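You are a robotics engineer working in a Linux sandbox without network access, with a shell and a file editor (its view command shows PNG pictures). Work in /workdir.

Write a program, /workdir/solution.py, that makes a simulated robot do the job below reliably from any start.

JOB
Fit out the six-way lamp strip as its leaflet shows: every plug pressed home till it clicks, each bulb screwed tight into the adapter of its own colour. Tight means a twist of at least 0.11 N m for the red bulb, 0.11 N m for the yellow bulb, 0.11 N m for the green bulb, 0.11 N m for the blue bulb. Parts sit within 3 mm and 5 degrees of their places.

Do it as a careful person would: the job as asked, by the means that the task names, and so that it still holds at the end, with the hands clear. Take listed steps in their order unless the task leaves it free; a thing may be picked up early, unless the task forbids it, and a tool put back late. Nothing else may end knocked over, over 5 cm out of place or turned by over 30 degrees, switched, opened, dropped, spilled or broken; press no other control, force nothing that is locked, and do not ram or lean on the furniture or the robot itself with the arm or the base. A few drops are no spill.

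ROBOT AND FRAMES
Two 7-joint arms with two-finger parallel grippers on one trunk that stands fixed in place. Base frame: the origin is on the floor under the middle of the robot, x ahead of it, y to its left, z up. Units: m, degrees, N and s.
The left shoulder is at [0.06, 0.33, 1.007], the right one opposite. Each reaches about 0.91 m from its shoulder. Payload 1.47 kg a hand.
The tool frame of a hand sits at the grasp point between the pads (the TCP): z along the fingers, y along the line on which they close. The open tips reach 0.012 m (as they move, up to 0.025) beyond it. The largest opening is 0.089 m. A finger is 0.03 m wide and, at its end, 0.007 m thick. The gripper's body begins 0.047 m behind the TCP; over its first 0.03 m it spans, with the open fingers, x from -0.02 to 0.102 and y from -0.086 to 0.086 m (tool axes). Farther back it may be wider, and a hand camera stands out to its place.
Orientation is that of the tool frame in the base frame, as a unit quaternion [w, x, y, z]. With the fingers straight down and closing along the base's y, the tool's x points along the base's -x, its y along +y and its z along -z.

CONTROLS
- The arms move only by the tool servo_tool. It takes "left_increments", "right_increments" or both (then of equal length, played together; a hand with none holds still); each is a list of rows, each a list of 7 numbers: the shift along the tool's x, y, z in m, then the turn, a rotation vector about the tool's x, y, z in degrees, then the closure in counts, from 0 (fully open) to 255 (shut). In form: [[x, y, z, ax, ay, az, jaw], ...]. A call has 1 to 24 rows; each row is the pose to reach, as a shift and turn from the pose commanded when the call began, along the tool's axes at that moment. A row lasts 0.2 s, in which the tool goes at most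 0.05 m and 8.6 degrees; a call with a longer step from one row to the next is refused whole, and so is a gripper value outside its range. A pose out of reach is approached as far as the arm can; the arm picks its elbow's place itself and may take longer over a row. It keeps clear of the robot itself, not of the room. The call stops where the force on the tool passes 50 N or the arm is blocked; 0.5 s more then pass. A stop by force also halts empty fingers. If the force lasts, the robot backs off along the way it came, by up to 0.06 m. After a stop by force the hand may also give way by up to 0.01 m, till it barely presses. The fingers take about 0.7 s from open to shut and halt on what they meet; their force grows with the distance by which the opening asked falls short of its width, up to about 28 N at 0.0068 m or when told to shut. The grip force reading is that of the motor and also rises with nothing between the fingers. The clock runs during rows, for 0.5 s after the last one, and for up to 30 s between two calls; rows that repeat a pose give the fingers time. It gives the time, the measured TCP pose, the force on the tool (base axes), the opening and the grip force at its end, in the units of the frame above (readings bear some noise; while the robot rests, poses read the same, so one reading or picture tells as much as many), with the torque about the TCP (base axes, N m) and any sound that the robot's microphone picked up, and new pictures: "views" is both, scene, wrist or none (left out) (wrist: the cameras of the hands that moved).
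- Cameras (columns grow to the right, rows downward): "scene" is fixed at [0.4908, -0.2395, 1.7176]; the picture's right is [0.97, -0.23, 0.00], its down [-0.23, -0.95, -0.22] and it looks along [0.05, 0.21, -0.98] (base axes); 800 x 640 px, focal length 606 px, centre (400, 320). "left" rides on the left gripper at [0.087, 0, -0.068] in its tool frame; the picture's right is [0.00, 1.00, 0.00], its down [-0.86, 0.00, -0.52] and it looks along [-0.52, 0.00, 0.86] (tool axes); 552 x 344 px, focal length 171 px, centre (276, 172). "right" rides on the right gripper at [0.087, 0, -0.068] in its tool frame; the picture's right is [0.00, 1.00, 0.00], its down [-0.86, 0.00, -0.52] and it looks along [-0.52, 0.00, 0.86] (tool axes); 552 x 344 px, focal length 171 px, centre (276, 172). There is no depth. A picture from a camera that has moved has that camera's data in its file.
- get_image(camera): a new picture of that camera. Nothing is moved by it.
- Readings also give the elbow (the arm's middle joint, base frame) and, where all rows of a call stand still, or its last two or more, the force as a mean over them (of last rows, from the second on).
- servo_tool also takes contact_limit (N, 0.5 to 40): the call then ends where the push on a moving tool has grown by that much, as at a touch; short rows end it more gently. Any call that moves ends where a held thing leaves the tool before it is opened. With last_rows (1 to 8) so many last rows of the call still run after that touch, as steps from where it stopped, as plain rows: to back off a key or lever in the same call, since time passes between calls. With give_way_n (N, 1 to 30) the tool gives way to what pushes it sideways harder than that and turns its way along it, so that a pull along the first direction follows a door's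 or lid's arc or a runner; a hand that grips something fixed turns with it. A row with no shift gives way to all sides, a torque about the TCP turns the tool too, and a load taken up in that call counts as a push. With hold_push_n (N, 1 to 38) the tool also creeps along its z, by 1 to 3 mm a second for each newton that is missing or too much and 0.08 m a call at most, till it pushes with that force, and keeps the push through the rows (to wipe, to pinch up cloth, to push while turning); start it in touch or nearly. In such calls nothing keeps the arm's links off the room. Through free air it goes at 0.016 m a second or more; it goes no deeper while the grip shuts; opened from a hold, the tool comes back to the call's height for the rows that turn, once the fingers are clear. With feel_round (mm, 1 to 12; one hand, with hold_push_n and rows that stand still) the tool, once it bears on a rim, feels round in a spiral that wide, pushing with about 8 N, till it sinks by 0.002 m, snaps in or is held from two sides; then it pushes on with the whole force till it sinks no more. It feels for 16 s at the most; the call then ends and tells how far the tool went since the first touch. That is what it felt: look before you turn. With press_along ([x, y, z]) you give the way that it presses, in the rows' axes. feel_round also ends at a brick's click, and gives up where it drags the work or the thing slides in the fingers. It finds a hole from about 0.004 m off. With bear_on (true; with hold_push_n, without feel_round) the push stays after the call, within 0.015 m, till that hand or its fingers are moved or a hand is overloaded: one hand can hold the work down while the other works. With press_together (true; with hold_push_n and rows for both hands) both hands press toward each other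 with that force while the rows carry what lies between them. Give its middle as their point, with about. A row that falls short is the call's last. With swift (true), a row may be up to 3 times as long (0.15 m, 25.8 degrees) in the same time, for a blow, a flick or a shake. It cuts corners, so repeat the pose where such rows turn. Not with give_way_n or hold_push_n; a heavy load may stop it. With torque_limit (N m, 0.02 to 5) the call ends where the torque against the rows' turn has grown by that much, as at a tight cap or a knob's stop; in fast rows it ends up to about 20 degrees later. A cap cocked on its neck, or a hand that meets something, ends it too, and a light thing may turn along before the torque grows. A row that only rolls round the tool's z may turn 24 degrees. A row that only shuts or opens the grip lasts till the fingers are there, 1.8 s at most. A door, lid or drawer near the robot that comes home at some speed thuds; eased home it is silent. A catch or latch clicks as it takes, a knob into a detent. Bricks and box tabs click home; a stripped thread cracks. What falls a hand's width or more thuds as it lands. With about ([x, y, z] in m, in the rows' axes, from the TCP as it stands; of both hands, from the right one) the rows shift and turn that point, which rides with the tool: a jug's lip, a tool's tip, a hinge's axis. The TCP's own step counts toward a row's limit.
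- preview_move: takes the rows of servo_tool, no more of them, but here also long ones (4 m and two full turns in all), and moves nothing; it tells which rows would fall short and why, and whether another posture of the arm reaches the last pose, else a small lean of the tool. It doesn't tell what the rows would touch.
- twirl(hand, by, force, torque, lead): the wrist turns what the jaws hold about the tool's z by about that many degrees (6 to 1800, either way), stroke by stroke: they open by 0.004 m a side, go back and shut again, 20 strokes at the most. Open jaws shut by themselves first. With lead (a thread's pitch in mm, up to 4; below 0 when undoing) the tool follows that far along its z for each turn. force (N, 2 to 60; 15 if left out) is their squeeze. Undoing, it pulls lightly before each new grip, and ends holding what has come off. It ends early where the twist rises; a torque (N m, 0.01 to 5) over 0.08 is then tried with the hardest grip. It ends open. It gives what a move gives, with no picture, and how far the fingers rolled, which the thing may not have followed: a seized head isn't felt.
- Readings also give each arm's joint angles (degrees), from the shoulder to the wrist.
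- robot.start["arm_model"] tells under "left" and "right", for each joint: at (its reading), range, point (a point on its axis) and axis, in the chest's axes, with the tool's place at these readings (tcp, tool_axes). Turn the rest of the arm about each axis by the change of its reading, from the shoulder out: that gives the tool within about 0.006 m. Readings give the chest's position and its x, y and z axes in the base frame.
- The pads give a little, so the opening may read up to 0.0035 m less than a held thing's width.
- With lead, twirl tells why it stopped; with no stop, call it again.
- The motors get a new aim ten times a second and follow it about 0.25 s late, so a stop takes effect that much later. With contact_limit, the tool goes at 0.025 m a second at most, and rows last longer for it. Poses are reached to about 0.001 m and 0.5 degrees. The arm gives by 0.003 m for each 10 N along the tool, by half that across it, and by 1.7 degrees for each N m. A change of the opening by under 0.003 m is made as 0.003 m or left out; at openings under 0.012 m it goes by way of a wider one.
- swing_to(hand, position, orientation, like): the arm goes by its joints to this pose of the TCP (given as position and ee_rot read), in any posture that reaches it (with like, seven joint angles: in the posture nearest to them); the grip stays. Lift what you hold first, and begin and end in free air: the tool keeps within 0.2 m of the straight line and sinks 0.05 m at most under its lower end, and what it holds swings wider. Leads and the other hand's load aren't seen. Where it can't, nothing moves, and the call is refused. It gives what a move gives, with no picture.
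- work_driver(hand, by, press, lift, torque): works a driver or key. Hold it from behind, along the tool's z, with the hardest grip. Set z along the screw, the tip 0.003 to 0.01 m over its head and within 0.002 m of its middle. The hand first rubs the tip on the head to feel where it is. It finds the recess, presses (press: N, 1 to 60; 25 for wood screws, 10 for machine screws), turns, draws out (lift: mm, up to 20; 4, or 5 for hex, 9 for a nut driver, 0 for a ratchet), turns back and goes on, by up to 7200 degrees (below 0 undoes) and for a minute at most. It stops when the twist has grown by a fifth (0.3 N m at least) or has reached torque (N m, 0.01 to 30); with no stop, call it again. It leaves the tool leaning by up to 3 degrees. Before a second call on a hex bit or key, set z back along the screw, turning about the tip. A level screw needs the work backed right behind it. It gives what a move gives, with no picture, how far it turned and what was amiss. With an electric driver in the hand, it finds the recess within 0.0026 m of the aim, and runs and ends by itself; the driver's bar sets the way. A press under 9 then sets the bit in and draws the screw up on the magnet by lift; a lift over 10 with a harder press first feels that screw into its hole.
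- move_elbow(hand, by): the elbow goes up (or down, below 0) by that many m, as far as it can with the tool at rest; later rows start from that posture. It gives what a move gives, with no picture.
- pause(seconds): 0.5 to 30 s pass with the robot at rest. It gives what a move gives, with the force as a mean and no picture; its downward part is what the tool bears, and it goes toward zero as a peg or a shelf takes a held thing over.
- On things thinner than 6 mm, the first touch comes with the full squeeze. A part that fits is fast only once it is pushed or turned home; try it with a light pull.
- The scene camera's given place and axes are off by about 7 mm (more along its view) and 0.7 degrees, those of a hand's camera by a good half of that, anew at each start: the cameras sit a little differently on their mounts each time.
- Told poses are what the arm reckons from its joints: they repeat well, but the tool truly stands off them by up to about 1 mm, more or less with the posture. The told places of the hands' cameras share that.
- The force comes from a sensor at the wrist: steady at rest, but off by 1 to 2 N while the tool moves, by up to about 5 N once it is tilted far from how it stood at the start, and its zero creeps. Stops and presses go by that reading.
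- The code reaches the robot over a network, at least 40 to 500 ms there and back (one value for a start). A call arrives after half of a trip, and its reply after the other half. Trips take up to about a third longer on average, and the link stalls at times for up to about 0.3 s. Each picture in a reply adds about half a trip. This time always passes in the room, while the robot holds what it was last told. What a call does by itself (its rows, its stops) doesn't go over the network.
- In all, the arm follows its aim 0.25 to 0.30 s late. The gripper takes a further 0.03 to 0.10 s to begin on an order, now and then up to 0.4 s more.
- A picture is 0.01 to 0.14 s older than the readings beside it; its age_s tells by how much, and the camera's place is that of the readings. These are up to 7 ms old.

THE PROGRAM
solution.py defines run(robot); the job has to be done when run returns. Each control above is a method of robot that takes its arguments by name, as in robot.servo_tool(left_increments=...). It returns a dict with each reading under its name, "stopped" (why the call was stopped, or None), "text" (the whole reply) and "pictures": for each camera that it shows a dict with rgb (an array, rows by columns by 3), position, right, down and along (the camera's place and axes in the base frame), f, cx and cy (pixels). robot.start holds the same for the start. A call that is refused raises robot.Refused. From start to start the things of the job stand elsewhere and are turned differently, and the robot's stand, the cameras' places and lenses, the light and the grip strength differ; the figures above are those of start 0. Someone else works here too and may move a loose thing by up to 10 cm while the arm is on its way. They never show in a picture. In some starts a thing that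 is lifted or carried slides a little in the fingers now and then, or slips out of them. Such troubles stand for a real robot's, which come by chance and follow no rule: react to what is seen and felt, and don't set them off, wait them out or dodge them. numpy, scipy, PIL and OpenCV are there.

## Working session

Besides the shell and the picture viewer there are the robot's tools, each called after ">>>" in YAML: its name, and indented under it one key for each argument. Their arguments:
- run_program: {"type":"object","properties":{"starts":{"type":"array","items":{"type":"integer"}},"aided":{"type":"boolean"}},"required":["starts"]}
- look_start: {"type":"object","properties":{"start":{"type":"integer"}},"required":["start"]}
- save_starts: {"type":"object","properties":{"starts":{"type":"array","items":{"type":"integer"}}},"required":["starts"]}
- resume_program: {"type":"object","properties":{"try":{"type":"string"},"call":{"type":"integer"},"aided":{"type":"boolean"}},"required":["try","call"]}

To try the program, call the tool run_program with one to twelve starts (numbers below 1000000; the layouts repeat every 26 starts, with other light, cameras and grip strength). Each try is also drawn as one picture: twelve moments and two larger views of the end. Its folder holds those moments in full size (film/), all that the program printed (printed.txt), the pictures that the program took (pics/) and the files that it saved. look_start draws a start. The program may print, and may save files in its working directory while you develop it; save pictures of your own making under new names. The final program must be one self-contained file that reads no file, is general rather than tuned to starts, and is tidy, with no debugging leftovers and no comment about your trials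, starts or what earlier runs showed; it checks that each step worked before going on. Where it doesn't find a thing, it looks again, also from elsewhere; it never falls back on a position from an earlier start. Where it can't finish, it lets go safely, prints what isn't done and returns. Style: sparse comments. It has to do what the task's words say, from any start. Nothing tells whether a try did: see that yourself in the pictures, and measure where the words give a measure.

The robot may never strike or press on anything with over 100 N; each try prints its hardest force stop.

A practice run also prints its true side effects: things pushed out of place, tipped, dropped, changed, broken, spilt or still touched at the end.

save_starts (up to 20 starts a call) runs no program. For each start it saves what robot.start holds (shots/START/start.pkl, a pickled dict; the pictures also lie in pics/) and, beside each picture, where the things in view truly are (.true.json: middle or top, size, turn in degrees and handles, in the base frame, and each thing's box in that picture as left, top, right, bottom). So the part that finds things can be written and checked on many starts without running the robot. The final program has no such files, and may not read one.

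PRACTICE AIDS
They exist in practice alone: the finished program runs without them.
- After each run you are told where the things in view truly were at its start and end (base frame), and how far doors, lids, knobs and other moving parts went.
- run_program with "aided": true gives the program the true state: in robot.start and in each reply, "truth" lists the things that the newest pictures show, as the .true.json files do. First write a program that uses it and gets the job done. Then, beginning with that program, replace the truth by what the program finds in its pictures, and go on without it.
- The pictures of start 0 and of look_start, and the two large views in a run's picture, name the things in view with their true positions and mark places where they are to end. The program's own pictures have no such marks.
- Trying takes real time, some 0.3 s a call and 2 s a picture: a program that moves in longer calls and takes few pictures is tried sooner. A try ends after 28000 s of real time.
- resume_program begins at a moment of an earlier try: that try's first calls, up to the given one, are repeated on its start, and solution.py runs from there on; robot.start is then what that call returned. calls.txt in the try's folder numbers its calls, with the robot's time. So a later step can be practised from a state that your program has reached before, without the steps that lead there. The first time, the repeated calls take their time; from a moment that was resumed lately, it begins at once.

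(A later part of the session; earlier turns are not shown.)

```bash
cd /workdir && cat src/c_vision.py src/d_parts.py
```

```text
# ---------------------------------------------------------------- vision

# Per colour: the mix of r, g, b that tells it, and the share of brightness from which it counts.
COLOURS = {"red": ((1, -0.8, -0.2), 0.34, 0.50), "yellow": ((0.5, 0.5, -1), 0.36, 0.48),
           "green": ((-0.6, 1, -0.4), 0.14, 0.27), "blue": ((-0.4, -0.6, 1), 0.24, 0.36),
           "lilac": ((1.5, -3, 1.5), 0.04, 0.09)}
DARK = np.full(3, -1 / 3)
MOUNT_SPREAD = np.array([0.003, 0.003, 0.005, 0.006, 0.006, 0.006])
ARM_SPREAD = np.array([0.0005] * 3 + [0.0012] * 3)
# Outline of a wide open finger as its hand's camera sees it: from, to, outward (tool frame, mm).
FINGER_EDGES = np.array([[(-12, 44.7, 10.9), (11, 44.7, 10.9), (0, -1, 1)],
                         [(-14.9, 44.7, -18), (-14.9, 44.7, 8), (-1, -1, 0)],
                         [(14.3, 47.5, 11.4), (14.3, 50, 11.4), (1, 0, 1)],
                         [(15.2, 51.8, 3), (15.2, 51.8, 10), (1, 1, 0)]])


def ramp(x, low, high):
    return np.clip((x - low) / (high - low), 0, 1)


class View:
    def __init__(self, picture, camera, mount=np.zeros(6), to_tool=None, gap=0.0):
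        axes = np.c_[picture["right"], picture["down"], picture["along"]]
        self.told = Pose(picture["position"], Rotation.from_matrix(axes).as_matrix())
        self.camera, self.tool, self.gap = camera, to_tool and self.told @ to_tool, gap
        self.screens = gripper_boxes(self.tool, gap, with_camera=False) if to_tool else []
        self.place(mount)
        self.f, self.middle = picture["f"], np.array([picture["cx"], picture["cy"]]) - 0.5
        rgb = cv2.GaussianBlur(np.asarray(picture["rgb"], np.float32), (0, 0), 0.6)
        high, low = rgb.max(2), rgb.min(2)
        grey = rgb[(high > 70) & (high < 245) & (high - low < 0.25 * high)]
        light = grey[np.argsort(grey[:, 1])[len(grey) * 3 // 5:]]
        self.rgb = rgb * (175 / np.median(light, 0) if len(grey) > 500 else 1)
        self.glare = ramp(low, 225, 245)
        self.masks, self.matches, self.finger_matches = {}, 0, np.zeros(2)

    def place(self, mount, arm_error=np.zeros(6)):
        """Set the camera's true pose. drift takes poses as the arm reckons them to true ones."""
        self.pose = self.told.nudged(mount + arm_error)
        self.drift = self.pose @ self.told.nudged(mount).inverse()

    def project(self, points):
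        c = self.pose.local(points)
        return self.middle + self.f * c[..., :2] / np.maximum(c[..., 2:], 1e-3)

    def cast(self, pixels, height):
        rays = np.insert((np.asarray(pixels) - self.middle) / self.f, 2, 1, -1) @ self.pose.R.T
        return self.pose.p + rays * (height - self.pose.p[2]) / np.minimum(rays[..., 2:], -1e-3)

    def sample(self, image, pixels):
        flat = pixels.reshape(-1, 2).T[::-1]
        planes = image.reshape(*image.shape[:2], -1)
        values = [map_coordinates(planes[..., k], flat, order=1) for k in range(planes.shape[2])]
        return np.stack(values, -1).reshape(pixels.shape[:-1] + image.shape[2:])

    def mask(self, name):
        if name not in self.masks:
            r, g, b = cv2.GaussianBlur(self.rgb, (0, 0), 0.6).transpose(2, 0, 1)
            high, low = np.maximum(np.maximum(r, g), b), np.minimum(np.minimum(r, g), b)
            plain = 1 - ramp((high - low) / (high + 25), 0.14, 0.26)
            if name == "wood":
                m = ramp(np.minimum(r - g, g - b) / (high + 10), 0.05, 0.10) * (1 - self.mask("yellow"))
            elif name == "dark":
                m = plain * (1 - ramp(high, 60, 105))
            elif name == "pale":
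                m = plain * ramp(high, 130, 200)
            else:
                lead = {"red": r - np.maximum(g, b), "yellow": np.minimum(r, g) - b, "green": g - np.maximum(r, b),
                        "blue": b - np.maximum(r, g), "lilac": np.minimum(r, b) - g}[name]
                m = ramp(lead / (high + 10), *COLOURS[name][1:]) * ramp(high, 40, 65)
            self.masks[name] = m.astype(np.float32)
        return self.masks[name]

    def sees(self, points, solids=(), margin=3):
        pixels = self.project(points)
        seen = (pixels > margin).all(-1) & (pixels < 2 * self.middle - margin).all(-1)
        rays = unit(self.pose.p - points)
        for solid, slack in [(s, -0.7 * MM) for s in solids] + [(s, 1.5 * MM) for s in self.screens]:
            reach = dot(solid.centre - points, rays)
            miss = np.linalg.norm(points + np.maximum(reach, 0)[:, None] * rays - solid.centre, axis=1)
            near = np.flatnonzero(seen & (miss < solid.size))
            if len(near):
                limit = np.linalg.norm(self.pose.p - points[near], axis=1) - 0.035
                step = np.maximum(reach[near] - solid.size, 2 * MM)
                for _ in range(24):
                    d = solid.distance(points[near] + np.minimum(step, limit)[:, None] * rays[near])
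                    seen[near[d < slack]] = False
                    step += np.maximum(d - slack, 1.5 * MM)
        return seen

    def edges(self, points, normals, cues, reach):
        """Look across each expected edge. Gives pixels per metre of shift, the offset found, and whether found."""
        flat = (normals @ self.pose.R)[:, :2]
        length = np.linalg.norm(flat, axis=1, keepdims=True)
        gain = normals * self.f / (self.pose.local(points)[:, 2:] * length)
        steps = np.arange(-np.ceil(reach) - 1, np.ceil(reach) + 1.1, 0.5)
        colours = self.sample(self.rgb, self.project(points)[:, None] + steps[:, None] * (flat / length)[:, None])
        fall, steps = colours[:, :-3] - colours[:, 3:], steps[:-3] + 0.75
        strength = np.where(cues.any(1)[:, None], dot(fall, cues[:, None]), np.abs(fall).mean(2))
        a, b, c = strength[:, :-2], strength[:, 1:-1], strength[:, 2:]
        peaks = np.where((b >= a) & (b > c), b, 0)
        k = (peaks / (1 + (steps[1:-1] / reach) ** 2)).argmax(1)
        a, b, c, peak = (s[np.arange(len(k)), k] for s in (a, b, c, peaks))
        offset = steps[k + 1] + 0.25 * (a - c) / np.minimum(a - 2 * b + c, -1e-6)
        return gain, offset, peak > 9

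    def plan(self, name, frame, half, step):
        """A mask as it would look from straight above, on the plane of a level frame."""
        x, y = np.meshgrid(*(np.arange(-h, h + step / 2, step) for h in half))
        pixels = self.project(frame.at(np.stack([x, y, 0 * x], -1))).astype(np.float32)
        return cv2.remap(self.mask(name), pixels, None, cv2.INTER_LINEAR)


def twist_rows(points, gain, frame):
    """How offsets change as the points shift and turn with a frame, in its own axes."""
    return np.c_[gain @ frame.R, np.cross(points - frame.p, gain) @ frame.R]


def robust_solve(rows, offsets, prior_rows, prior_offsets, scale, noise=1.0):
    x = np.zeros(rows.shape[1])
    for k in range(6):
        weight = 1 / (1 + ((offsets - rows @ x) / (scale * max(1, 3 - k))) ** 2) / noise ** 2
        x = np.linalg.solve(rows.T @ (rows * weight[:, None]) + prior_rows.T @ prior_rows,
                            rows.T @ (weight * offsets) + prior_rows.T @ prior_offsets)
    return x


def bench_edges(view, bench, parts, reach):
    points, tangents, out, which = bench.edges()
    rays = view.pose.p - points
    normals = unit(np.cross(tangents, rays))
    normals *= np.sign(dot(normals, out))[:, None]
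    depth = np.maximum(bench.strip.p[2] - points[:, 2], 0) * which
    at_rim = bench.strip.local(points + rays * (depth / rays[:, 2])[:, None])
    in_well = np.linalg.norm(at_rim[:, None] - SOCKETS, axis=2).min(1) < SOCKET_RADIUS - 1.5 * MM
    seen = view.sees(points, parts, reach + 3) & (in_well | (depth < MM)) & (unit(rays)[:, 2] > 0.45)
    points, which = points[seen], which[seen]
    gain, offset, found = view.edges(points, normals[seen], np.tile(DARK, (len(points), 1)), reach)
    return points[found], gain[found], offset[found], which[found]


def finger_outline(view):
    """Points on the two fingers' edges, one finger after the other, and the way out of them."""
    tool, t = view.drift @ view.tool, np.linspace(0, 1, 7)[:, None]
    first, last, out = (np.concatenate([e, e * [1, -1, 1]]) for e in FINGER_EDGES.transpose(1, 0, 2))
    points = tool.at((first[:, None] + t * (last - first)[:, None]).reshape(-1, 3) * MM)
    tangents, out = (np.repeat(v @ tool.R.T, len(t), 0) for v in (last - first, out))
    normals = unit(np.cross(tangents, view.pose.p - points))
    return points, normals * np.sign(dot(normals, out))[:, None]


def finger_edges(view, reach):
    points, normals = finger_outline(view)
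    gain, offset, found = view.edges(points, normals, np.tile(DARK, (len(points), 1)), reach)
    view.finger_matches = (found & (np.abs(offset) < 0.7)).reshape(2, -1).mean(1)
    return points[found], gain[found], offset[found]


def seek_fingers(views):
    """Set the camera's shift on its mount roughly, to where the fingers show best."""
    across = np.arange(-15, 15.1, 1.25) * MM
    shifts, score = grid(across, across, np.arange(-22, 22.1, 2) * MM), 0
    for view in views:
        view.place(np.zeros(6))
        points, normals = finger_outline(view)
        spots, light = points - (shifts @ view.pose.R.T)[:, None], view.rgb.max(2)
        dim, bright = (view.sample(light, view.project(spots + by * normals)) for by in (-1.5 * MM, 1.5 * MM))
        score += (np.clip(bright - dim, -20, 20) - 20 * ramp(dim, 70, 110)).mean(1)
    mount = np.r_[shifts[score.argmax()], 0, 0, 0]
    for view in views:
        view.place(mount)
    return mount


def well_contrast(view, centres, radius):
    """For each row of centres, how much darker the picture is within the radius than just outside."""
    ring, light = heading(np.arange(12) * 30), view.rgb.mean(2)
    dim, bright = (view.sample(light, view.project(centres[:, :, None] + (radius + by) * ring)) for by in (-0.004, 0.004))
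    return np.clip(bright - dim, -40, 40).mean((1, 2))


def shift_bench(views, bench):
    """Slide a roughly known bench to where its holes and sockets show best."""
    across = np.arange(-0.06, 0.061, 0.004)
    shifts = grid(across, across, np.arange(-0.04, 0.041, 0.008))
    score = sum(well_contrast(view, shifts[:, None] + centres, radius) for view in views for centres, radius in
                ((bench.rack.at(HOLES), HOLE_RADIUS), (bench.strip.at(SOCKETS), SOCKET_RADIUS)))
    return Bench(*(frame.shifted(shifts[score.argmax()]) for frame in (bench.rack, bench.strip)))


def find_bench(view):
    """The rack as a wooden oblong and the strip as a row of wells beside it, or None."""
    step, best = 0.004, (0, None)
    blobs = cv2.morphologyEx((view.mask("wood") > 0.5).astype(np.uint8), cv2.MORPH_OPEN, np.ones((7, 7)))
    outlines = sorted(cv2.findContours(blobs, cv2.RETR_EXTERNAL, cv2.CHAIN_APPROX_SIMPLE)[0], key=cv2.contourArea)
    for outline in outlines[-2:]:
        rough = view.pose.p[2] - 1.0
        (x, y), (w, h), yaw = cv2.minAreaRect(view.cast(outline[:, 0], rough)[:, :2].astype(np.float32))
        spot, yaw = np.array([x, y, rough]), yaw + 90 * (h > w)
        for scale in 2 * RACK_HALF[0] / max(w, h) * np.arange(0.9, 1.25, 0.02):
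            for by in np.arange(-8, 8.1, 1):
                frame = level(*(view.pose.p + scale * (spot - view.pose.p)), yaw + by)
                wood = view.plan("wood", frame, RACK_HALF + 0.1, step) - 0.5
                stencil = np.pad(np.ones(np.rint(2 * RACK_HALF[::-1] / step).astype(int)), 4, constant_values=-1)
                _, score, _, at = cv2.minMaxLoc(cv2.matchTemplate(wood, stencil.astype(np.float32), cv2.TM_CCORR))
                if score > best[0]:
                    shift = (np.array(at) + (np.array(stencil.shape[::-1]) - 1) / 2) * step - RACK_HALF - 0.1
                    best = (score, frame @ Pose(np.r_[shift, 0]))
    if best[1] is None:
        return None
    rack, best = best[1], (0, None)
    shifts = grid(np.arange(-0.08, 0.08, 0.003), np.arange(0.12, 0.26, 0.003), [STRIP_HEIGHT - RACK_HEIGHT])
    for flip in (0, 180):
        frame = rack @ level(0, 0, 0, flip)
        for by in np.arange(-6, 6.1, 1.5):
            score = well_contrast(view, frame.at(shifts[:, None] + SOCKETS @ turn(EZ, by).T), SOCKET_RADIUS)
            if score.max() > best[0]:
                best = (score.max(), Bench(frame, frame @ level(*shifts[score.argmax()], by)))
    if best[0] < 22:
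        return None
    return fit_bench([view], best[1], {view.camera: np.zeros(6)}, reaches=(5, 4, 3, 2, 2), free="bench")[0]


def fit_bench(views, bench, mounts, parts=(), reaches=(9, 7, 5, 3, 2, 1.5, 1.5), free="bench, mounts, arm"):
    """Fit the bench, the cameras' mounting errors and the arm's error in each view to rims and fingers."""
    cameras = sorted({v.camera for v in views})
    held = np.full(6, 1e-6)
    spread = [np.full(8, 1.0 if "bench" in free else 1e-6)]
    spread += [MOUNT_SPREAD * (2 if c == "scene" else 1) if "mounts" in free else held for c in cameras]
    spread = np.concatenate(spread + [ARM_SPREAD if "arm" in free and v.tool else held for v in views])
    state = np.zeros(len(spread))
    state[8:8 + 6 * len(cameras)] = np.concatenate([mounts[c] for c in cameras])
    expected = state * (spread < 1e-5)
    frames = [bench.rack, bench.strip]
    for reach in reaches:
        rows, offsets = [], []
        for i, view in enumerate(views):
            mount, own = 8 + 6 * cameras.index(view.camera), 8 + 6 * (len(cameras) + i)
            view.place(state[mount:mount + 6], state[own:own + 6])
            points, gain, offset, which = bench_edges(view, Bench(*frames), parts, reach)
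            block = np.zeros((len(points), len(state)))
            for k, frame in enumerate(frames):
                block[:, 4 * k:4 * k + 4] = twist_rows(points, gain, frame)[:, [0, 1, 2, 5]] * (which == k)[:, None]
            block[:, mount:mount + 6] = block[:, own:own + 6] = -twist_rows(points, gain, view.pose)
            rows.append(block)
            offsets.append(offset)
            view.matches = int((np.abs(offset) < 0.7).sum())
            if view.gap > 0.088 and "mounts" in free:
                points, gain, offset = finger_edges(view, reach)
                rows.append(np.zeros((len(points), len(state))))
                rows[-1][:, mount:mount + 6] = -twist_rows(points, gain, view.pose)
                offsets.append(offset)
        same_table = np.zeros(len(state))
        same_table[[2, 6]] = -1, 1
        misfit = STRIP_HEIGHT - RACK_HEIGHT - (frames[1].p[2] - frames[0].p[2])
        x = robust_solve(np.vstack(rows), np.concatenate(offsets), np.vstack([np.diag(1 / spread), same_table / 3e-4]),
                         np.r_[(expected - state) / spread, misfit / 3e-4], max(0.4, reach / 4))
        frames = [f @ level(*x[4 * k:4 * k + 3], np.degrees(x[4 * k + 3])) for k, f in enumerate(frames)]
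        state[8:] += x[8:]
    return Bench(*frames), {**mounts, **{c: state[8 + 6 * k:14 + 6 * k] for k, c in enumerate(cameras)}}
def stencil(view, part):
    """The part as it would show: masks of its colour, its foot and a margin round the colour, and their corner."""
    shape = part.shape
    pixels = view.project(part.pose.at(shape.points[:, ::2]))
    scale = view.f / max(view.pose.local(part.centre)[2], 0.02)
    margin = int(np.ceil(0.004 * scale))
    corner = np.floor(pixels.min((0, 1))).astype(int) - margin - 1
    size = np.ceil(pixels.max((0, 1))).astype(int) + margin + 2 - corner
    if size.max() > 400:
        return None
    eye = part.pose.local(view.pose.p)
    canvas = np.zeros(size[::-1], np.uint8)
    faces = [i for i, paint in enumerate(shape.paints) if paint != "bore"]
    for i in sorted(faces, key=lambda i: -abs(shape.corners[i:i + 2, 0].mean() - eye[2])):
        hull = cv2.convexHull(np.rint(8 * (pixels[shape.face == i].reshape(-1, 2) - corner)).astype(np.int32))
        cv2.fillConvexPoly(canvas, hull, 1 if shape.paints[i] == "colour" else 2, shift=3)
    if part.kind == "adapter" and eye[2] > shape.top:
        mouth = pixels[shape.ring_paint == "bore"][0]
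        cv2.fillConvexPoly(canvas, np.rint(8 * (mouth - corner)).astype(np.int32), 3, shift=3)
    colour = canvas == 1
    disc = cv2.getStructuringElement(cv2.MORPH_ELLIPSE, (2 * margin + 1,) * 2)
    around = (cv2.dilate(colour.astype(np.uint8), disc) > 0) & ~colour
    if part.colour == "yellow":
        around &= canvas != 3
    return colour, canvas == 2, around, corner


def cutout(image, corner, size):
    return cv2.warpAffine(image, np.float32([[1, 0, -corner[0]], [0, 1, -corner[1]]]), tuple(map(int, size)),
                          flags=cv2.INTER_NEAREST)


def likeness(view, part, slide=0.0):
    """How well the picture shows the part (1 at best), and its pose after sliding it level by up to slide."""
    drawn = stencil(view, part)
    if drawn is None or drawn[0].sum() < 20:
        return -1.0, part.pose
    colour, foot, around, corner = drawn
    reach = int(round(slide * view.f / view.pose.local(part.centre)[2]))
    window = (corner - reach, np.array(colour.shape[::-1]) + 2 * reach)
    tint, body = (cutout(view.mask(name), *window) for name in (part.colour, part.shape.paints[2 * (part.kind == "bulb")]))
    share = {"night light": 0.4, "adapter": 0.25, "bulb": 0.0}[part.kind] * min(1, 3 * foot.sum() / colour.sum())
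    weights = (1 - share) * (1.5 * colour / colour.sum() - 0.8 * around / around.sum())
    score = cv2.matchTemplate(tint, weights.astype(np.float32), cv2.TM_CCORR) - 0.5 * (1 - share)
    if part.colour == "lilac":
        glare = np.minimum(cutout(view.glare, *window), 1 - tint)
        score += cv2.matchTemplate(glare, (0.6 * (1 - share) * colour / colour.sum()).astype(np.float32), cv2.TM_CCORR)
    if share:
        score += cv2.matchTemplate(body, (share * foot / foot.sum()).astype(np.float32), cv2.TM_CCORR)
    _, best, _, at = cv2.minMaxLoc(score)
    spot = view.cast(view.project(part.centre) + np.array(at) - reach, part.centre[2])
    return best, part.pose.shifted(spot - part.centre)


def part_edges(view, part, solids, reach):
    points, normals, paints = part.shape.outline(part.pose.local(view.pose.p))
    points, normals = part.pose.at(points), normals @ part.pose.R.T
    seen = view.sees(points, [part, *solids], reach + 2) & (paints != "bore")
    cues = np.where((paints == "colour")[:, None], COLOURS[part.colour][0], 0)
    gain, offset, found = view.edges(points[seen], normals[seen], cues[seen], reach)
    return points[seen], gain, offset, found, paints[seen]


def fit_part(views, part, spread, solids=(), reaches=(4, 3, 2, 1.5), axes=None):
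    """Fit a part to its edges. spread: how far it may shift and turn about its grip point, along axes."""
    start = pivot = Pose(part.centre, np.eye(3) if axes is None else axes)
    inside, spread = pivot.inverse() @ part.pose, np.array(spread, float)
    state = np.zeros(6)
    for reach in reaches:
        fitted = part.moved(pivot @ inside)
        points, gain, offset, found, paints = (
            np.concatenate(a) for a in zip(*(part_edges(v, fitted, solids, reach) for v in views)))
        if found.sum() < 12:
            break
        rows = twist_rows(points[found], gain[found], Pose(pivot.p, start.R))
        noise = np.where(paints[found] == "colour", 1.0, 1.6)
        state += robust_solve(rows, offset[found], np.diag(1 / spread), -state / spread, max(0.5, reach / 4), noise)
        pivot = start.nudged(state)
    fitted = part.moved(pivot @ inside)
    fitted.edges = max(len(found), 30)
    fitted.score = (found & (np.abs(offset) < 1)).sum() / fitted.edges
    return fitted


def laid(part, centre, yaw):
    axis = unit(heading(yaw) + (0.21 * EZ if part.kind == "bulb" else 0))
    return part.moved(along(centre - part.shape.grip * axis, axis, np.cross(EZ, axis)))


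def blobs(view, part, height):
    """Pixels amid patches of the part's colour that are large enough."""
    mask = (view.mask(part.colour) > 0.5).astype(np.uint8)
    cv2.drawContours(mask, cv2.findContours(mask, cv2.RETR_EXTERNAL, cv2.CHAIN_APPROX_SIMPLE)[0], -1, 1, -1)
    depth = cv2.distanceTransform(mask, cv2.DIST_L2, 5)
    for _ in range(14):
        _, inner, _, pixel = cv2.minMaxLoc(depth)
        scale = view.f / max(view.pose.local(view.cast(pixel, height))[2], 0.02)
        cv2.circle(depth, pixel, int(min(max(1.6 * inner, 0.028 * scale), 200)), 0, -1)
        if inner >= 2 and inner / scale > (0.003 if part.colour == "lilac" else 0.011):
            yield pixel


def candidates(view, part, bench, solids, sites, near=None):
    """Likely places of a part in a picture, best first: lying or standing anywhere, or at one of the sites."""
    shape, guesses, solids = part.shape, [], [*bench.fixtures(), *solids]
    floors = ((bench.table, None), (bench.rack.p[2], solids[0]), (bench.strip.p[2], solids[1]))

    def possible(spot, holder=None, height=0):
        x, y, _ = bench.rack.local(spot)
        return (abs(x) < 0.42 and -0.16 < y < 0.27 and (near is None or np.linalg.norm((spot - near)[:2]) < 0.05)
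                and min(s.distance(spot) for s in solids) > 0.006
                and (not holder or holder.distance(spot - height * EZ) < 0.004))

    for pixel, (floor, holder) in product(blobs(view, part, bench.table + shape.radius), floors):
        spot = view.cast(pixel, floor + shape.radius)
        if possible(spot, holder, shape.radius) and view.sees(spot[None] + shape.radius * EZ, solids)[0]:
            back = 0.015 if part.kind == "night light" else 0
            tries = [likeness(view, laid(part, spot - back * heading(yaw), yaw), 0.014) for yaw in range(0, 360, 15)]
            scores = np.array([t[0] for t in tries])
            peaks = (scores >= np.roll(scores, 1)) & (scores > np.roll(scores, -1))
            guesses += [tries[i] for i in np.flatnonzero(peaks & (scores > max(0.3, scores.max() - 0.2)))]
        height = shape.top - 0.015
        spot = view.cast(pixel, floor + height)
        if possible(spot, holder, height) and (holder or not shape.pins):
            guesses.append(likeness(view, part.moved(Pose(spot - height * EZ)), 0.014))
    guesses += [likeness(view, part.moved(site), 0.002) for site in sites if possible(site.at(shape.grip * EZ))]
    guesses = [(score - misfit(part.moved(pose), bench) / 2, pose) for score, pose in guesses if score > 0.3]
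    guesses = distinct([part.moved(pose) for _, pose in sorted(guesses, key=lambda g: -g[0])], 5)[:12]
    return distinct(sorted((refine([view], guess, bench, solids) for guess in guesses), key=lambda p: -p.score), 3)[:6]


def distinct(parts, per_spot):
    """The first few at each spot, leaving out repeats."""
    kept = []
    for part in parts:
        near = [p for p in kept if np.linalg.norm(p.centre - part.centre) < 0.035]
        if len(near) < per_spot and not any(same_place(p.pose, part.pose) for p in near):
            kept.append(part)
    return kept


def same_place(first, second):
    return np.linalg.norm(first.p - second.p) < 0.006 and first.z @ second.z > 0.98


def clash(first, second):
    """Whether two parts would take up the same room."""
    core = first.pose.at(np.outer(np.linspace(0, first.shape.top, 16), EZ))
    shared = np.maximum(first.distance(core), second.distance(core)) < -0.006
    return shared.any() or np.linalg.norm(first.centre - second.centre) < 0.033


def misfit(part, bench):
    return 0.3 * ramp(bench.burial(part.pose.at(part.shape.points[::2, ::4].reshape(-1, 3))), 0.003, 0.012)


def refine(views, part, bench, solids):
    """Fit a resting part to several pictures and judge how well they bear it out."""
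    axis = EZ if part.upright else laid(part, part.centre, bearing(part.pose.z)).pose.z
    rested = part.moved(along(part.centre - part.shape.grip * axis, axis, part.pose.R[:, 0]))
    shift, yaw = ([0.004, 0.004, 0.0002], 1e-4) if part.upright else ([0.02, 0.02, 0.002], 0.5)
    best = fit_part(views, rested, [*shift, 0.012, 0.012, yaw], solids)
    if best.score < 0.6:
        leaning = fit_part(views, part, [0.01, 0.01, 0.01, 0.2, 0.2, yaw], solids, (6, 4, 3, 2, 1.5))
        if leaning.score - 3 * misfit(leaning, bench) > best.score + 0.15:
            best = leaning
    weights = [ramp(in_sight(view, best, solids), 0.5, 0.9) for view in views]
    looks = np.average([0.3, *(likeness(view, best)[0] for view in views)], weights=[0.02, *weights])
    best.score = 0.65 * looks + 0.35 * best.score - misfit(best, bench)
    if best.shape.pins and not best.upright:
        best.score += 0.2 * (pin_turn(views, best, solids)[1] - 0.3)
    return best


def is_there(view, part, solids):
    return likeness(view, part)[0] > 0.3 or fit_part([view], part, [1e-4] * 6, solids, reaches=(1.5,)).score > 0.33


def fit_load(view, load):
    """A held part as the picture shows it, in the tool frame. It may have slid or swivelled between the pads."""
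    tool = view.drift @ view.tool
    bulb = load.kind == "bulb"
    wobble, by_colour, lead = (0.03, 1, 0.1) if bulb else (0.004, 0.5, 0.15)
    swivels = np.zeros(1) if load.stem_hidden else np.arange(-84, 85, 12)

    def shifted(x, z, by):
        pose = about(load.centre, EY, by) @ load.pose
        return load.moved(tool @ pose.shifted(np.array([x, 0, z])))

    def judge(guess):
        return by_colour * max(likeness(view, guess)[0], 0) - 5 * np.linalg.norm(tool.local(guess.centre) - load.centre)

    def fit(guess, swivel=0.02 if load.stem_hidden else 0.08):
        found = fit_part([view], guess, [0.003, 0.0003, 0.003, wobble, swivel, wobble], (), (8, 6, 4, 3, 2, 1.5), tool.R)
        # A bulb's globe matches at any swivel, so there it is the number of matched edges that tells.
        found.rank = judge(found) + ((found.score - 0.4) * found.edges / 70 if bulb else found.score)
        return found

    best = fit(shifted(0, 0, 0), 0.02)
    if best.score < 0.55 or bulb:
        slides = [0] if best.score > 0.55 else np.arange(-0.024, 0.025, 0.006)
        pad = tool.at(grid([-0.012, 0, 0.012], [view.gap / 2], tip_reach(view.gap) - np.arange(0, 0.03, 0.006)))
        guesses = [shifted(*change) for change in grid(slides, slides, swivels)]
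        guesses = sorted((g for g in guesses if g.distance(pad).min() < 0.002), key=judge)[-6:]
        if bulb and not load.stem_hidden:
            middle = fit(guesses[-1]).centre if guesses else best.centre
            guesses = [shifted(*(tool.local(middle) - load.centre)[[0, 2]], by) for by in range(-80, 81, 8)]
        other = max(map(fit, [best, *guesses]), key=lambda found: found.rank)
        best = other if other.rank > best.rank + lead else best
    best.pose = tool.inverse() @ best.pose
    return best


def in_sight(view, part, solids):
    """The share of the part's coloured side that nothing hides from the camera."""
    rings = part.shape.ring_paint == "colour"
    points, normals = (a[rings][:, ::4].reshape(-1, 3) for a in (part.shape.points, part.shape.normals))
    facing = dot(normals, part.pose.local(view.pose.p) - points) > 0
    return view.sees(part.pose.at(points[facing]), solids).sum() / max(facing.sum(), 1)


def pin_turn(views, part, solids=()):
    """Turn a plug's pose so that its x runs from pin to pin; also gives how clearly the pins show."""
    turns = np.arange(0, 180, 3.0)
    heights = -np.linspace(0.15, 0.85, 6) * PIN_LENGTH
    spots = (PIN_SPREAD * np.array([1, -1])[:, None, None] * heading(turns)[:, None, None] + heights[:, None] * EZ)
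    points = part.pose.at(spots.reshape(-1, 3))
    total, count = np.zeros(len(turns)), np.zeros(len(turns))
    for view in views:
        across = unit(np.cross(part.pose.z, view.pose.p - points))
        light = view.sample(view.rgb, view.project(points[:, None] + np.arange(-4, 4.1)[:, None] * MM * across[:, None]))
        light = light.min(2)
        core, left, right = light[:, 3:6].mean(1), light[:, :2].mean(1), light[:, 7:].mean(1)
        ridge = np.maximum(core - np.maximum(left, right), 0.5 * (np.minimum(left, right) - core))
        seen = view.sees(points, [part, *solids]).reshape(len(turns), -1)
        total += (np.tanh(np.maximum(ridge, 0) / 40).reshape(len(turns), -1) * seen).sum(1)
        count += seen.sum(1)
    score = total / (count + 4)
    best = score.argmax()
    near = np.abs(wrap(turns - turns[best], 180)) < 25
    weight = np.maximum(score - 0.75 * score[best], 0) * near + 1e-9 * near
    angle = turns[best] + (weight @ wrap(turns - turns[best], 180)) / weight.sum()
    return part.pose @ level(0, 0, 0, angle), score[best]
```

```bash
cd /workdir && cat src/f_hand.py src/g_plan.py src/j_job.py
```

```text
class Setback(Exception):
    """A step did not work; the job looks again and goes on."""


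class NoWay(Setback):
    pass


class Hand:
    def __init__(self, robot, name, readings):
        self.robot, self.name, self.readings = robot, name, readings
        self.chain = Chain(robot.start, name)
        self.aim, self.jaw = self.pose, self.counts(self.gap)
        self.lens = self.pose.inverse() @ View(robot.start["pictures"][name], name).told
        self.part = self.load = None
        self.parked = self.pressing = False

    def read(self, what):
        return np.array(self.readings[f"{self.name}_{what}"])

    @property
    def pose(self):
        return Pose(self.read("position"), Rotation.from_quat(np.roll(self.read("ee_rot"), -1)).as_matrix())

    @property
    def q(self):
        return np.radians(self.read("joint angles"))

    @property
    def gap(self):
        return float(self.read("finger_gap"))

    @staticmethod
    def counts(gap):
        return float(np.clip(255 * (1 - gap / FULL_GAP), 0, 255))

    def call(self, control, goal=None, **arguments):
        """Run a control. True if it ran to its end and, given a goal, came there."""
        try:
            reply = getattr(self.robot, control)(**arguments)
        except self.robot.Refused as refusal:
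            raise NoWay(f"a move was refused: {refusal}") from None
        self.readings.update(reply)
        arrived = not reply["stopped"] and (goal is None or np.linalg.norm(self.pose.p - goal.p) < 0.005)
        self.aim = goal if arrived and goal else self.pose
        return arrived

    def follow(self, poses, **options):
        self.ease()
        steps = [self.aim.inverse() @ pose for pose in poses]
        rows = [[*s.p, *Rotation.from_matrix(s.R).as_rotvec(degrees=True), self.jaw] for s in steps]
        return self.call("servo_tool", poses[-1], views="none",
                         **{f"{self.name}_increments": np.array(rows).tolist()}, **options)

    def move(self, goal, step=0.03, **options):
        self.ease()
        shift, twist = goal.p - self.aim.p, Rotation.from_matrix(goal.R @ self.aim.R.T).as_rotvec()
        count = int(min(24, 1 + max(np.linalg.norm(shift) / step, np.linalg.norm(twist) / 0.13)))
        return self.follow([Pose(self.aim.p + t * shift, spin(t * twist) @ self.aim.R)
                            for t in np.arange(1, count + 1) / count], **options)

    def press(self, force, angles, **options):
        """Push along the load's axis while turning it clockwise about that axis."""
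        down = -self.load.pose.z
        rows = [[0, 0, 0, *(down * a), self.jaw] for a in angles]
        self.pressing = self.call("servo_tool", views="none", about=self.load.centre.tolist(), hold_push_n=force,
                                  press_along=down.tolist(), **{f"{self.name}_increments": np.array(rows).tolist()},
                                  **options)
        return self.pressing

    def ease(self):
        """Take back a push, which else lingers in the commanded pose."""
        if self.pressing:
            self.press(1, [0] * (4 + int(np.linalg.norm(self.read("force")) / 4)), give_way_n=1)
            self.pressing = False

    def twist(self):
        """The torque with which the load resists a clockwise turn about its axis."""
        axis, lever = self.pose.R @ self.load.pose.z, self.pose.R @ self.load.centre
        return axis @ (self.read("wrist_torque") - np.cross(lever, self.read("force")))

    def heard(self, sound):
        return any(line.startswith("heard") and sound in line for line in self.readings["text"].splitlines())

    def rise(self, by):
        self.ease()
        return self.move(self.aim.shifted(by * EZ), 0.02)

    def set_gap(self, gap):
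        self.ease()
        if abs(self.counts(gap) - self.jaw) > 1:
            self.jaw = self.counts(gap)
            self.follow([self.aim])

    def swing(self, q):
        p, R, _ = self.chain.tool(q[None])
        self.ease()
        self.parked = False
        if not self.call("swing_to", Pose(p[0], R[0]), hand=self.name, position=p[0].tolist(),
                         orientation=np.roll(Rotation.from_matrix(R[0]).as_quat(), 1).tolist(),
                         like=np.degrees(q).tolist()):
            raise Setback("the arm was held up")

    def look(self, mount):
        picture = self.robot.get_image(camera=self.name)["pictures"][self.name]
        return View(picture, self.name, mount, self.lens.inverse(), self.gap)
# ---------------------------------------------------------------- planning

# A slant is the angle between the fingers and the part's axis; below zero the camera is on the foot's side.
TOP_SLANTS = (0, 12, -12, 24, -24, 36, -36)
SIDE_SLANTS = (58, 66, 74, 50, 82, -50, -66, -78)
STEM_SLANTS = (-66, -58, -74, -82, -50)
ANY_SLANTS = (90, -90, 78, -78, 102, -102, 66, -66, 114, -114, 50, -50, 126, -126)
# How far the fingertips reach past the part's axis, and the risk of that.
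FIRM_DEPTHS = ((0.0105, 0), (0.0065, 0.4), (0.003, 1.6))
ANY_DEPTHS = (*FIRM_DEPTHS, (0, 2.2), (-0.003, 3.2))
APPROACH, LIFT, HOVER, ENOUGH_ROOM = 0.05, 0.04, 0.011, 0.006


def loose_gap(load):
    return min(load.width + 0.007, FULL_GAP)


def room_at(body, tools, solids, advances):
    p, R = np.array([t.p for t in tools]), np.array([t.R for t in tools])
    return np.min([body.room(p + by * R[:, :, 2], R, solids, ENOUGH_ROOM) for by in advances], 0)


def side_holds(part, slants, depths=FIRM_DEPTHS):
    """Ways to hold a part across its axis: the part posed in the tool frame, and a cost."""
    shape = part.shape
    for slant, (k, height), (depth, risk) in product(slants, enumerate(shape.holds), depths):
        axis = turn(EY, -slant) @ -EZ
        cost = 0.25 * k + risk + 0.008 * abs(abs(slant) - abs(slants[0]))
        yield part.moved(along((tip_reach(2 * shape.radius) - depth) * EZ - height * axis, axis, EY)), cost


def end_holds(part):
    """Ways to hold a part from end to end, for where no finger fits beside it."""
    shape = part.shape
    skews, dip = ((0,), 0) if shape.pins else ((0, -12, 12), 12)
    for sign, skew, offset, (depth, risk) in product((1, -1), skews, (0, -0.007, 0.007), ((0.012, 0.8), (0.007, 1.4))):
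        axis = turn(EZ, skew) @ turn(EX, -sign * dip) @ (sign * EY)
        middle = offset * EX + (tip_reach(shape.top - shape.foot) - depth) * EZ
        load = part.moved(along(middle - (shape.top + shape.foot) / 2 * axis, axis))
        yield load.moved(load.pose.shifted(-load.span.mean() * EY)), risk + 0.04 * abs(skew) + 60 * abs(offset)


def way_out(part, solids):
    """The level shift that draws a lying plug's pins out of whatever they reach into."""
    shifts = np.outer(np.arange(24) * MM, unit(part.pose.z * [1, 1, 0]))
    room = clearance((part.tip + shifts)[:, None], 0, solids, 0.01)
    return shifts[np.argmax(room > 0.002) if part.shape.pins and not part.upright and room[0] < -0.002 else 0]


def grasps(part, load, solids):
    """Clear tool poses that give this hold: (cost, tool, opening, roll about the part's axis)."""
    frame = part.pose if part.upright else along(part.pose.p, part.pose.z, np.cross(EZ, part.pose.z))
    rolls = range(0, 360, 15 if part.upright else 10)
    tools = {roll: frame @ level(0, 0, 0, roll) @ load.pose.inverse() for roll in rolls}
    tools = {roll: tool for roll, tool in tools.items() if tool.z[2] < -0.6 and abs(tool.R[2, 1]) < 0.66}
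    best, draw = {}, way_out(part, solids)
    for opening in {min(load.width + 2 * play, FULL_GAP) for play in (0.006, 0.004, 0.0025) if tools}:
        growth = tip_reach(load.width) - tip_reach(opening)
        room = np.minimum(room_at(gripper(opening), tools.values(), solids, (growth, -0.02)), (opening - load.width) / 2)
        if draw.any():
            room = np.minimum(room, room_at(gripper(load.width), [t.shifted(draw) for t in tools.values()], solids, [0]))
        for (roll, tool), r in zip(tools.items(), room):
            cost = 4 * shortfall(r, ENOUGH_ROOM) + 1.5 * tool.R[2, 1] ** 2
            if r > 0.0005 and cost < best.get(roll, [np.inf])[0]:
                best[roll] = (cost, tool, opening, roll)
    return sorted(best.values(), key=lambda g: g[0])


class Goal:
    """Places for a part. depth: how far it goes in; keyed: it fits only as given or half a turn on;
    sweep: how far it has to turn there, either way."""

    def __init__(self, sites, holds, depth, keyed=False, sweep=0):
        self.sites, self.holds, self.depth, self.keyed, self.sweep = sites, holds, depth, keyed, sweep
        self.lying = any(site.z[2] < 0.9 for site in sites)

    def seats(self, load, solids):
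        """Clear tool poses that put the part there: (cost, tool, the part's pose, its roll)."""
        body, seats = gripper(loose_gap(load), fine=False), []
        for site in self.sites:
            ways = [(site @ level(0, 0, 0, roll), roll) for roll in range(0, 360, 15)]
            ways = [(pose @ load.pose.inverse(), pose, roll) for pose, roll in ways]
            if self.lying:
                ways = [min(ways, key=lambda w: w[0].z[2])]
            room = room_at(body, [w[0] for w in ways], solids, [0])
            room = np.min([np.roll(room, k) for k in range(-(self.sweep // 15), self.sweep // 15 + 1)], 0)
            seats += [(3 * shortfall(r, ENOUGH_ROOM), *way) for r, way in zip(room, ways) if r > 0.0005]
        return seats

    def station(self, tool, site):
        """The hover pose, then the poses that the arm has to reach."""
        return [tool.shifted((self.depth + HOVER) * EZ), tool] + [about(site.p, site.z, k * self.sweep) @ tool
                                                        for k in (-1, 1) if self.sweep]


def within_reach(hand, options, count):
    """The best few options, judged also by how far out the wrist is."""
    spans = [np.linalg.norm(o[1].at(-0.247 * EZ) - hand.chain.shoulder) for o in options]
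    ranked = sorted((o[0] + 12 * max(span - 0.62, 0.36 - span, 0) + 0.3 * o[1].z[:2] @ unit(hand.chain.shoulder - o[1].p)[:2], k)
                    for k, (o, span) in enumerate(zip(options, spans)) if 0.2 < span < 0.725)
    return [options[k] for _, k in ranked[:count]]


class Plan:
    def __init__(self, cost, hand, part, tool, opening, posture, goal):
        self.cost, self.hand, self.part, self.goal = cost, hand, part, goal
        self.tool, self.opening, self.posture = tool, opening, posture


def plan_move(part, goal, hands, solids, luck):
    """The cheapest way to take a part that also lets the same hand put it at the goal, or None."""
    ways = []
    for load, cost in goal.holds:
        picks = grasps(part, load, solids)
        if picks:
            ways.append((cost + picks[0][0] + load.stem_hidden + luck(), load, picks))
    best = None
    for least, load, picks in sorted(ways, key=lambda w: w[0]):
        if best and best.cost < least + 0.8:
            break
        seats = goal.seats(load, solids)
        for hand in hands:
            near_seats, near_picks = within_reach(hand, seats, 16), within_reach(hand, picks, 24 if part.upright else 3)
            if not (near_seats and near_picks):
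                continue
            q_pick, pick_cost = hand.chain.postures([(g[1] @ Pose(-APPROACH * EZ), g[1]) for g in near_picks], hand.q, solids)
            q_seat, seat_cost = hand.chain.postures([goal.station(*s[1:3]) for s in near_seats], hand.q, solids)
            pick_cost += np.array([[g[0] + luck()] for g in near_picks]) + 0.3 * effort(hand.q, q_pick)
            seat_cost += np.array([[s[0]] for s in near_seats])
            carry = np.array([[np.linalg.norm(g[1].p - s[1].p) + (np.inf if goal.keyed and (g[3] - s[3]) % 180 else 0)
                               for s in near_seats] for g in near_picks])
            total = pick_cost + (seat_cost + carry[:, None, :, None] + effort(q_pick[:, :, None, None], q_seat)).min((2, 3))
            i, k = np.unravel_index(total.argmin(), total.shape)
            whole = total[i, k] + least - picks[0][0] + 0.5 * hand.parked
            if whole < (best.cost if best else np.inf):
                best = Plan(whole, hand, part, *near_picks[i][1:3], q_pick[i, k], goal)
    return best


def plan_turning(part, hands, solids, luck):
    """The best grip from above for turning a part to and fro where it stands, or None."""
    ways = [(cost + 40 / sweep + luck(), sweep, load) for load, cost in side_holds(part, TOP_SLANTS)
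            for sweep in (75, 45, 30, 15)]
    best = None
    for least, sweep, load in sorted(ways, key=lambda w: w[0]):
        if best and best.cost < least + 0.8:
            break
        goal = Goal([part.pose], [], 0, sweep=sweep)
        seats = goal.seats(load, solids)
        for hand in hands:
            if near := within_reach(hand, seats, 16):
                stations = [[s[1] @ Pose(-APPROACH * EZ), *goal.station(*s[1:3])[1:]] for s in near]
                q, cost = hand.chain.postures(stations, hand.q, solids)
                cost += least + np.array([[s[0]] for s in near]) + 0.3 * effort(hand.q, q) + 0.5 * hand.parked
                i, k = np.unravel_index(cost.argmin(), cost.shape)
                if cost[i, k] < (best.cost if best else np.inf):
                    best = Plan(cost[i, k], hand, part, near[i][1], loose_gap(load), q[i, k], goal)
    return best
# ---------------------------------------------------------------- the job

# The leaflet's steps: kind, colour and the sockets (from the left) that the part may go in.
LEAFLET = [[("night light", "lilac", (1, 4))] * 2,
           [("adapter", "red", (0,)), ("adapter", "yellow", (2,)), ("adapter", "green", (3,)), ("adapter", "blue", (5,))],
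           [("bulb", "red", (0,))], [("bulb", "yellow", (2,))], [("bulb", "green", (3,))], [("bulb", "blue", (5,))]]
MOST_SETBACKS, MOST_MOVES = 7, 14


def in_mouth(cell, part):
    """Whether this is a bulb that stands in its adapter and has not yet proved to spin without catching."""
    return (part.kind == "bulb" and part.upright and part.turned < 1.5 * THREAD_TURN
            and np.linalg.norm(part.pose.p - cell.adapter(part).mouth(THREAD_TURN / 2).p) < 0.011)


def moves(cell, part, aside=False):
    """What can be done with a part: (cost, plan, action). aside: it only has to get out of the way."""
    solids = cell.obstacles(part)

    def luck():
        return cell.random.uniform(0, part.tries)

    if in_mouth(cell, part):
        plan = plan_turning(part, cell.hands, solids, luck)
        return [(plan.cost, plan, None)] if plan else []
    hole, rest = (hole_goal, stand_up), (rest_goal, lay_down)
    ways = [(6 if part.upright else 2, *hole)]
    if part.rests < 2 + part.tries:
        ways.append(((7 if part.upright else 4.5) + 2 * part.rests, *rest))
    if part.kind == "bulb" and not aside:
        ways.append((0, mouth_goal, stand_up))
    elif part.upright and not aside:
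        ways += [(0, socket_goal, plug_in)] if part.pins_known else [(1, *rest), (5, socket_goal, plug_in)]
    found = []
    for detour, goal, action in sorted(ways, key=lambda way: way[0]):
        if all(detour + 0.8 < move[0] for move in found):
            if plan := plan_move(part, goal(cell, part), cell.hands, solids, luck):
                found.append((plan.cost + detour, plan, action))
    return found


def is_in_the_way(cell, other, part, aside):
    if np.linalg.norm(other.centre - part.centre) < 0.1:
        return True
    pose, other.pose = other.pose, None
    helps = moves(cell, part, aside)
    other.pose = pose
    return bool(helps)


def next_move(cell, parts, aside):
    """The best move for one of the parts or, if they are hemmed in, for a loose neighbour."""
    found = []
    for part in sorted(parts, key=lambda p: not p.upright):
        if all(move[0] > 2.8 for move in found):
            found += [(cost + part.tries, *move) for cost, *move in moves(cell, part, aside)]
    loose = [p for p in cell.others() if p not in cell.fitted + parts]
    for other in sorted(loose, key=lambda p: min(np.linalg.norm(p.centre - q.centre) for q in parts)):
        if not found and any(is_in_the_way(cell, other, part, aside) for part in parts):
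            found = moves(cell, other, aside=True)
    if not found:
        raise Setback("no way to take the " + " or the ".join(p.name for p in parts))
    return min(found, key=lambda move: move[0])[1:]


def advance(cell, parts, aside):
    plan, action = next_move(cell, parts, aside)
    part = plan.part
    try:
        cell.gauge(plan.hand)
        if not part.inspected:
            cell.inspect(plan.hand, part, plan.posture)
            found = part.inspected and moves(cell, part, aside or part not in parts)
            if not found:
                return
            plan, action = min(found, key=lambda move: move[0])[1:]
            cell.gauge(plan.hand)
        if action:
            pick(cell, plan)
            action(cell, plan.hand, plan.goal)
        else:
            screw_in(cell, plan)
    except Setback:
        part.tries += 1
        raise


def at_the_brink(cell):
    """The lying bulbs that a short roll would take off the table."""
    def margin(bulb):
        roll = np.outer([-1, 1], unit(np.cross(EZ, bulb.pose.z)))
        bearings = np.vstack([bulb.centre + 0.03 * roll, bulb.pose.at(0.005 * EZ) + 0.018 * roll])
        return (cell.bench.rack.local(bearings)[:, :2] - TABLE_CORNER).min()

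    return sorted((p for p in cell.others() if p.kind == "bulb" and not p.upright and margin(p) < 0.005), key=margin)[:1]


def boxed_in(cell):
    """The parts lying before the strip that will be hard to take once it is full."""
    plugs = [Part("adapter", "", cell.bench.strip @ Pose(p - SOCKET_DEPTH * EZ)) for p in SOCKETS]
    full = plugs + [Part("bulb", "", plugs[p.sockets[0]].mouth()) for p in cell.parts if p.kind == "bulb"]
    stuck = [p for p in cell.others() if not p.upright and cell.bench.rack.local(p.centre)[1] > RACK_HALF[1]]

    def comes_free(part):
        solids = cell.bench.fixtures() + cell.bench.surroundings() + full + [p for p in stuck if p is not part]
        plan = plan_move(part, rest_goal(cell, part, []), cell.hands, solids, lambda: 0)
        return plan and plan.cost < 4.5

    while free := next(filter(comes_free, stuck), None):
        stuck.remove(free)
    return stuck


def recover(cell):
    for hand in cell.hands:
        unload(cell, hand)
    cell.survey()


def kit():
    steps = [[Part(kind, colour) for kind, colour, _ in step] for step in LEAFLET]
    for step, entries in zip(steps, LEAFLET):
        for part, (_, _, sockets) in zip(step, entries):
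            part.sockets = sockets
    return steps


def complete(cell, to_do, size, aside=False):
    """Work on the parts that to_do gives until there are none or it has gone wrong too often."""
    setbacks, unsure = 0, False
    for _ in range(MOST_MOVES * size):
        try:
            if unsure:
                recover(cell)
            pending, unsure = to_do(), False
            if not pending:
                return True
            if not any(p.pose for p in pending):
                raise Setback("not found: " + ", ".join(p.name for p in pending))
            advance(cell, [p for p in pending if p.pose], aside)
        except Setback as setback:
            print(setback)
            setbacks, unsure = setbacks + 1, True
            if setbacks > (2 if aside else MOST_SETBACKS + size):
                break
    return False


def work(cell, steps):
    for ill_placed in (at_the_brink, boxed_in):
        if not (cell.fitted or complete(cell, lambda: ill_placed(cell), 1, aside=True)):
            recover(cell)
    return all(complete(cell, lambda: [p for p in step if p not in cell.fitted], len(step)) for step in steps)


def run(robot):
    steps = kit()
    cell = Cell(robot, sum(steps, []))
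    try:
        cell.set_up()
        work(cell, steps)
    except Setback as setback:
        print(setback)
    for hand in cell.hands:
        with suppress(Setback):
            unload(cell, hand)
            cell.park(hand)
    left = [p.name for p in cell.parts if p not in cell.fitted]
    print("Not done: " + ", ".join(left) if left else "The lamp strip is fitted out.")
```

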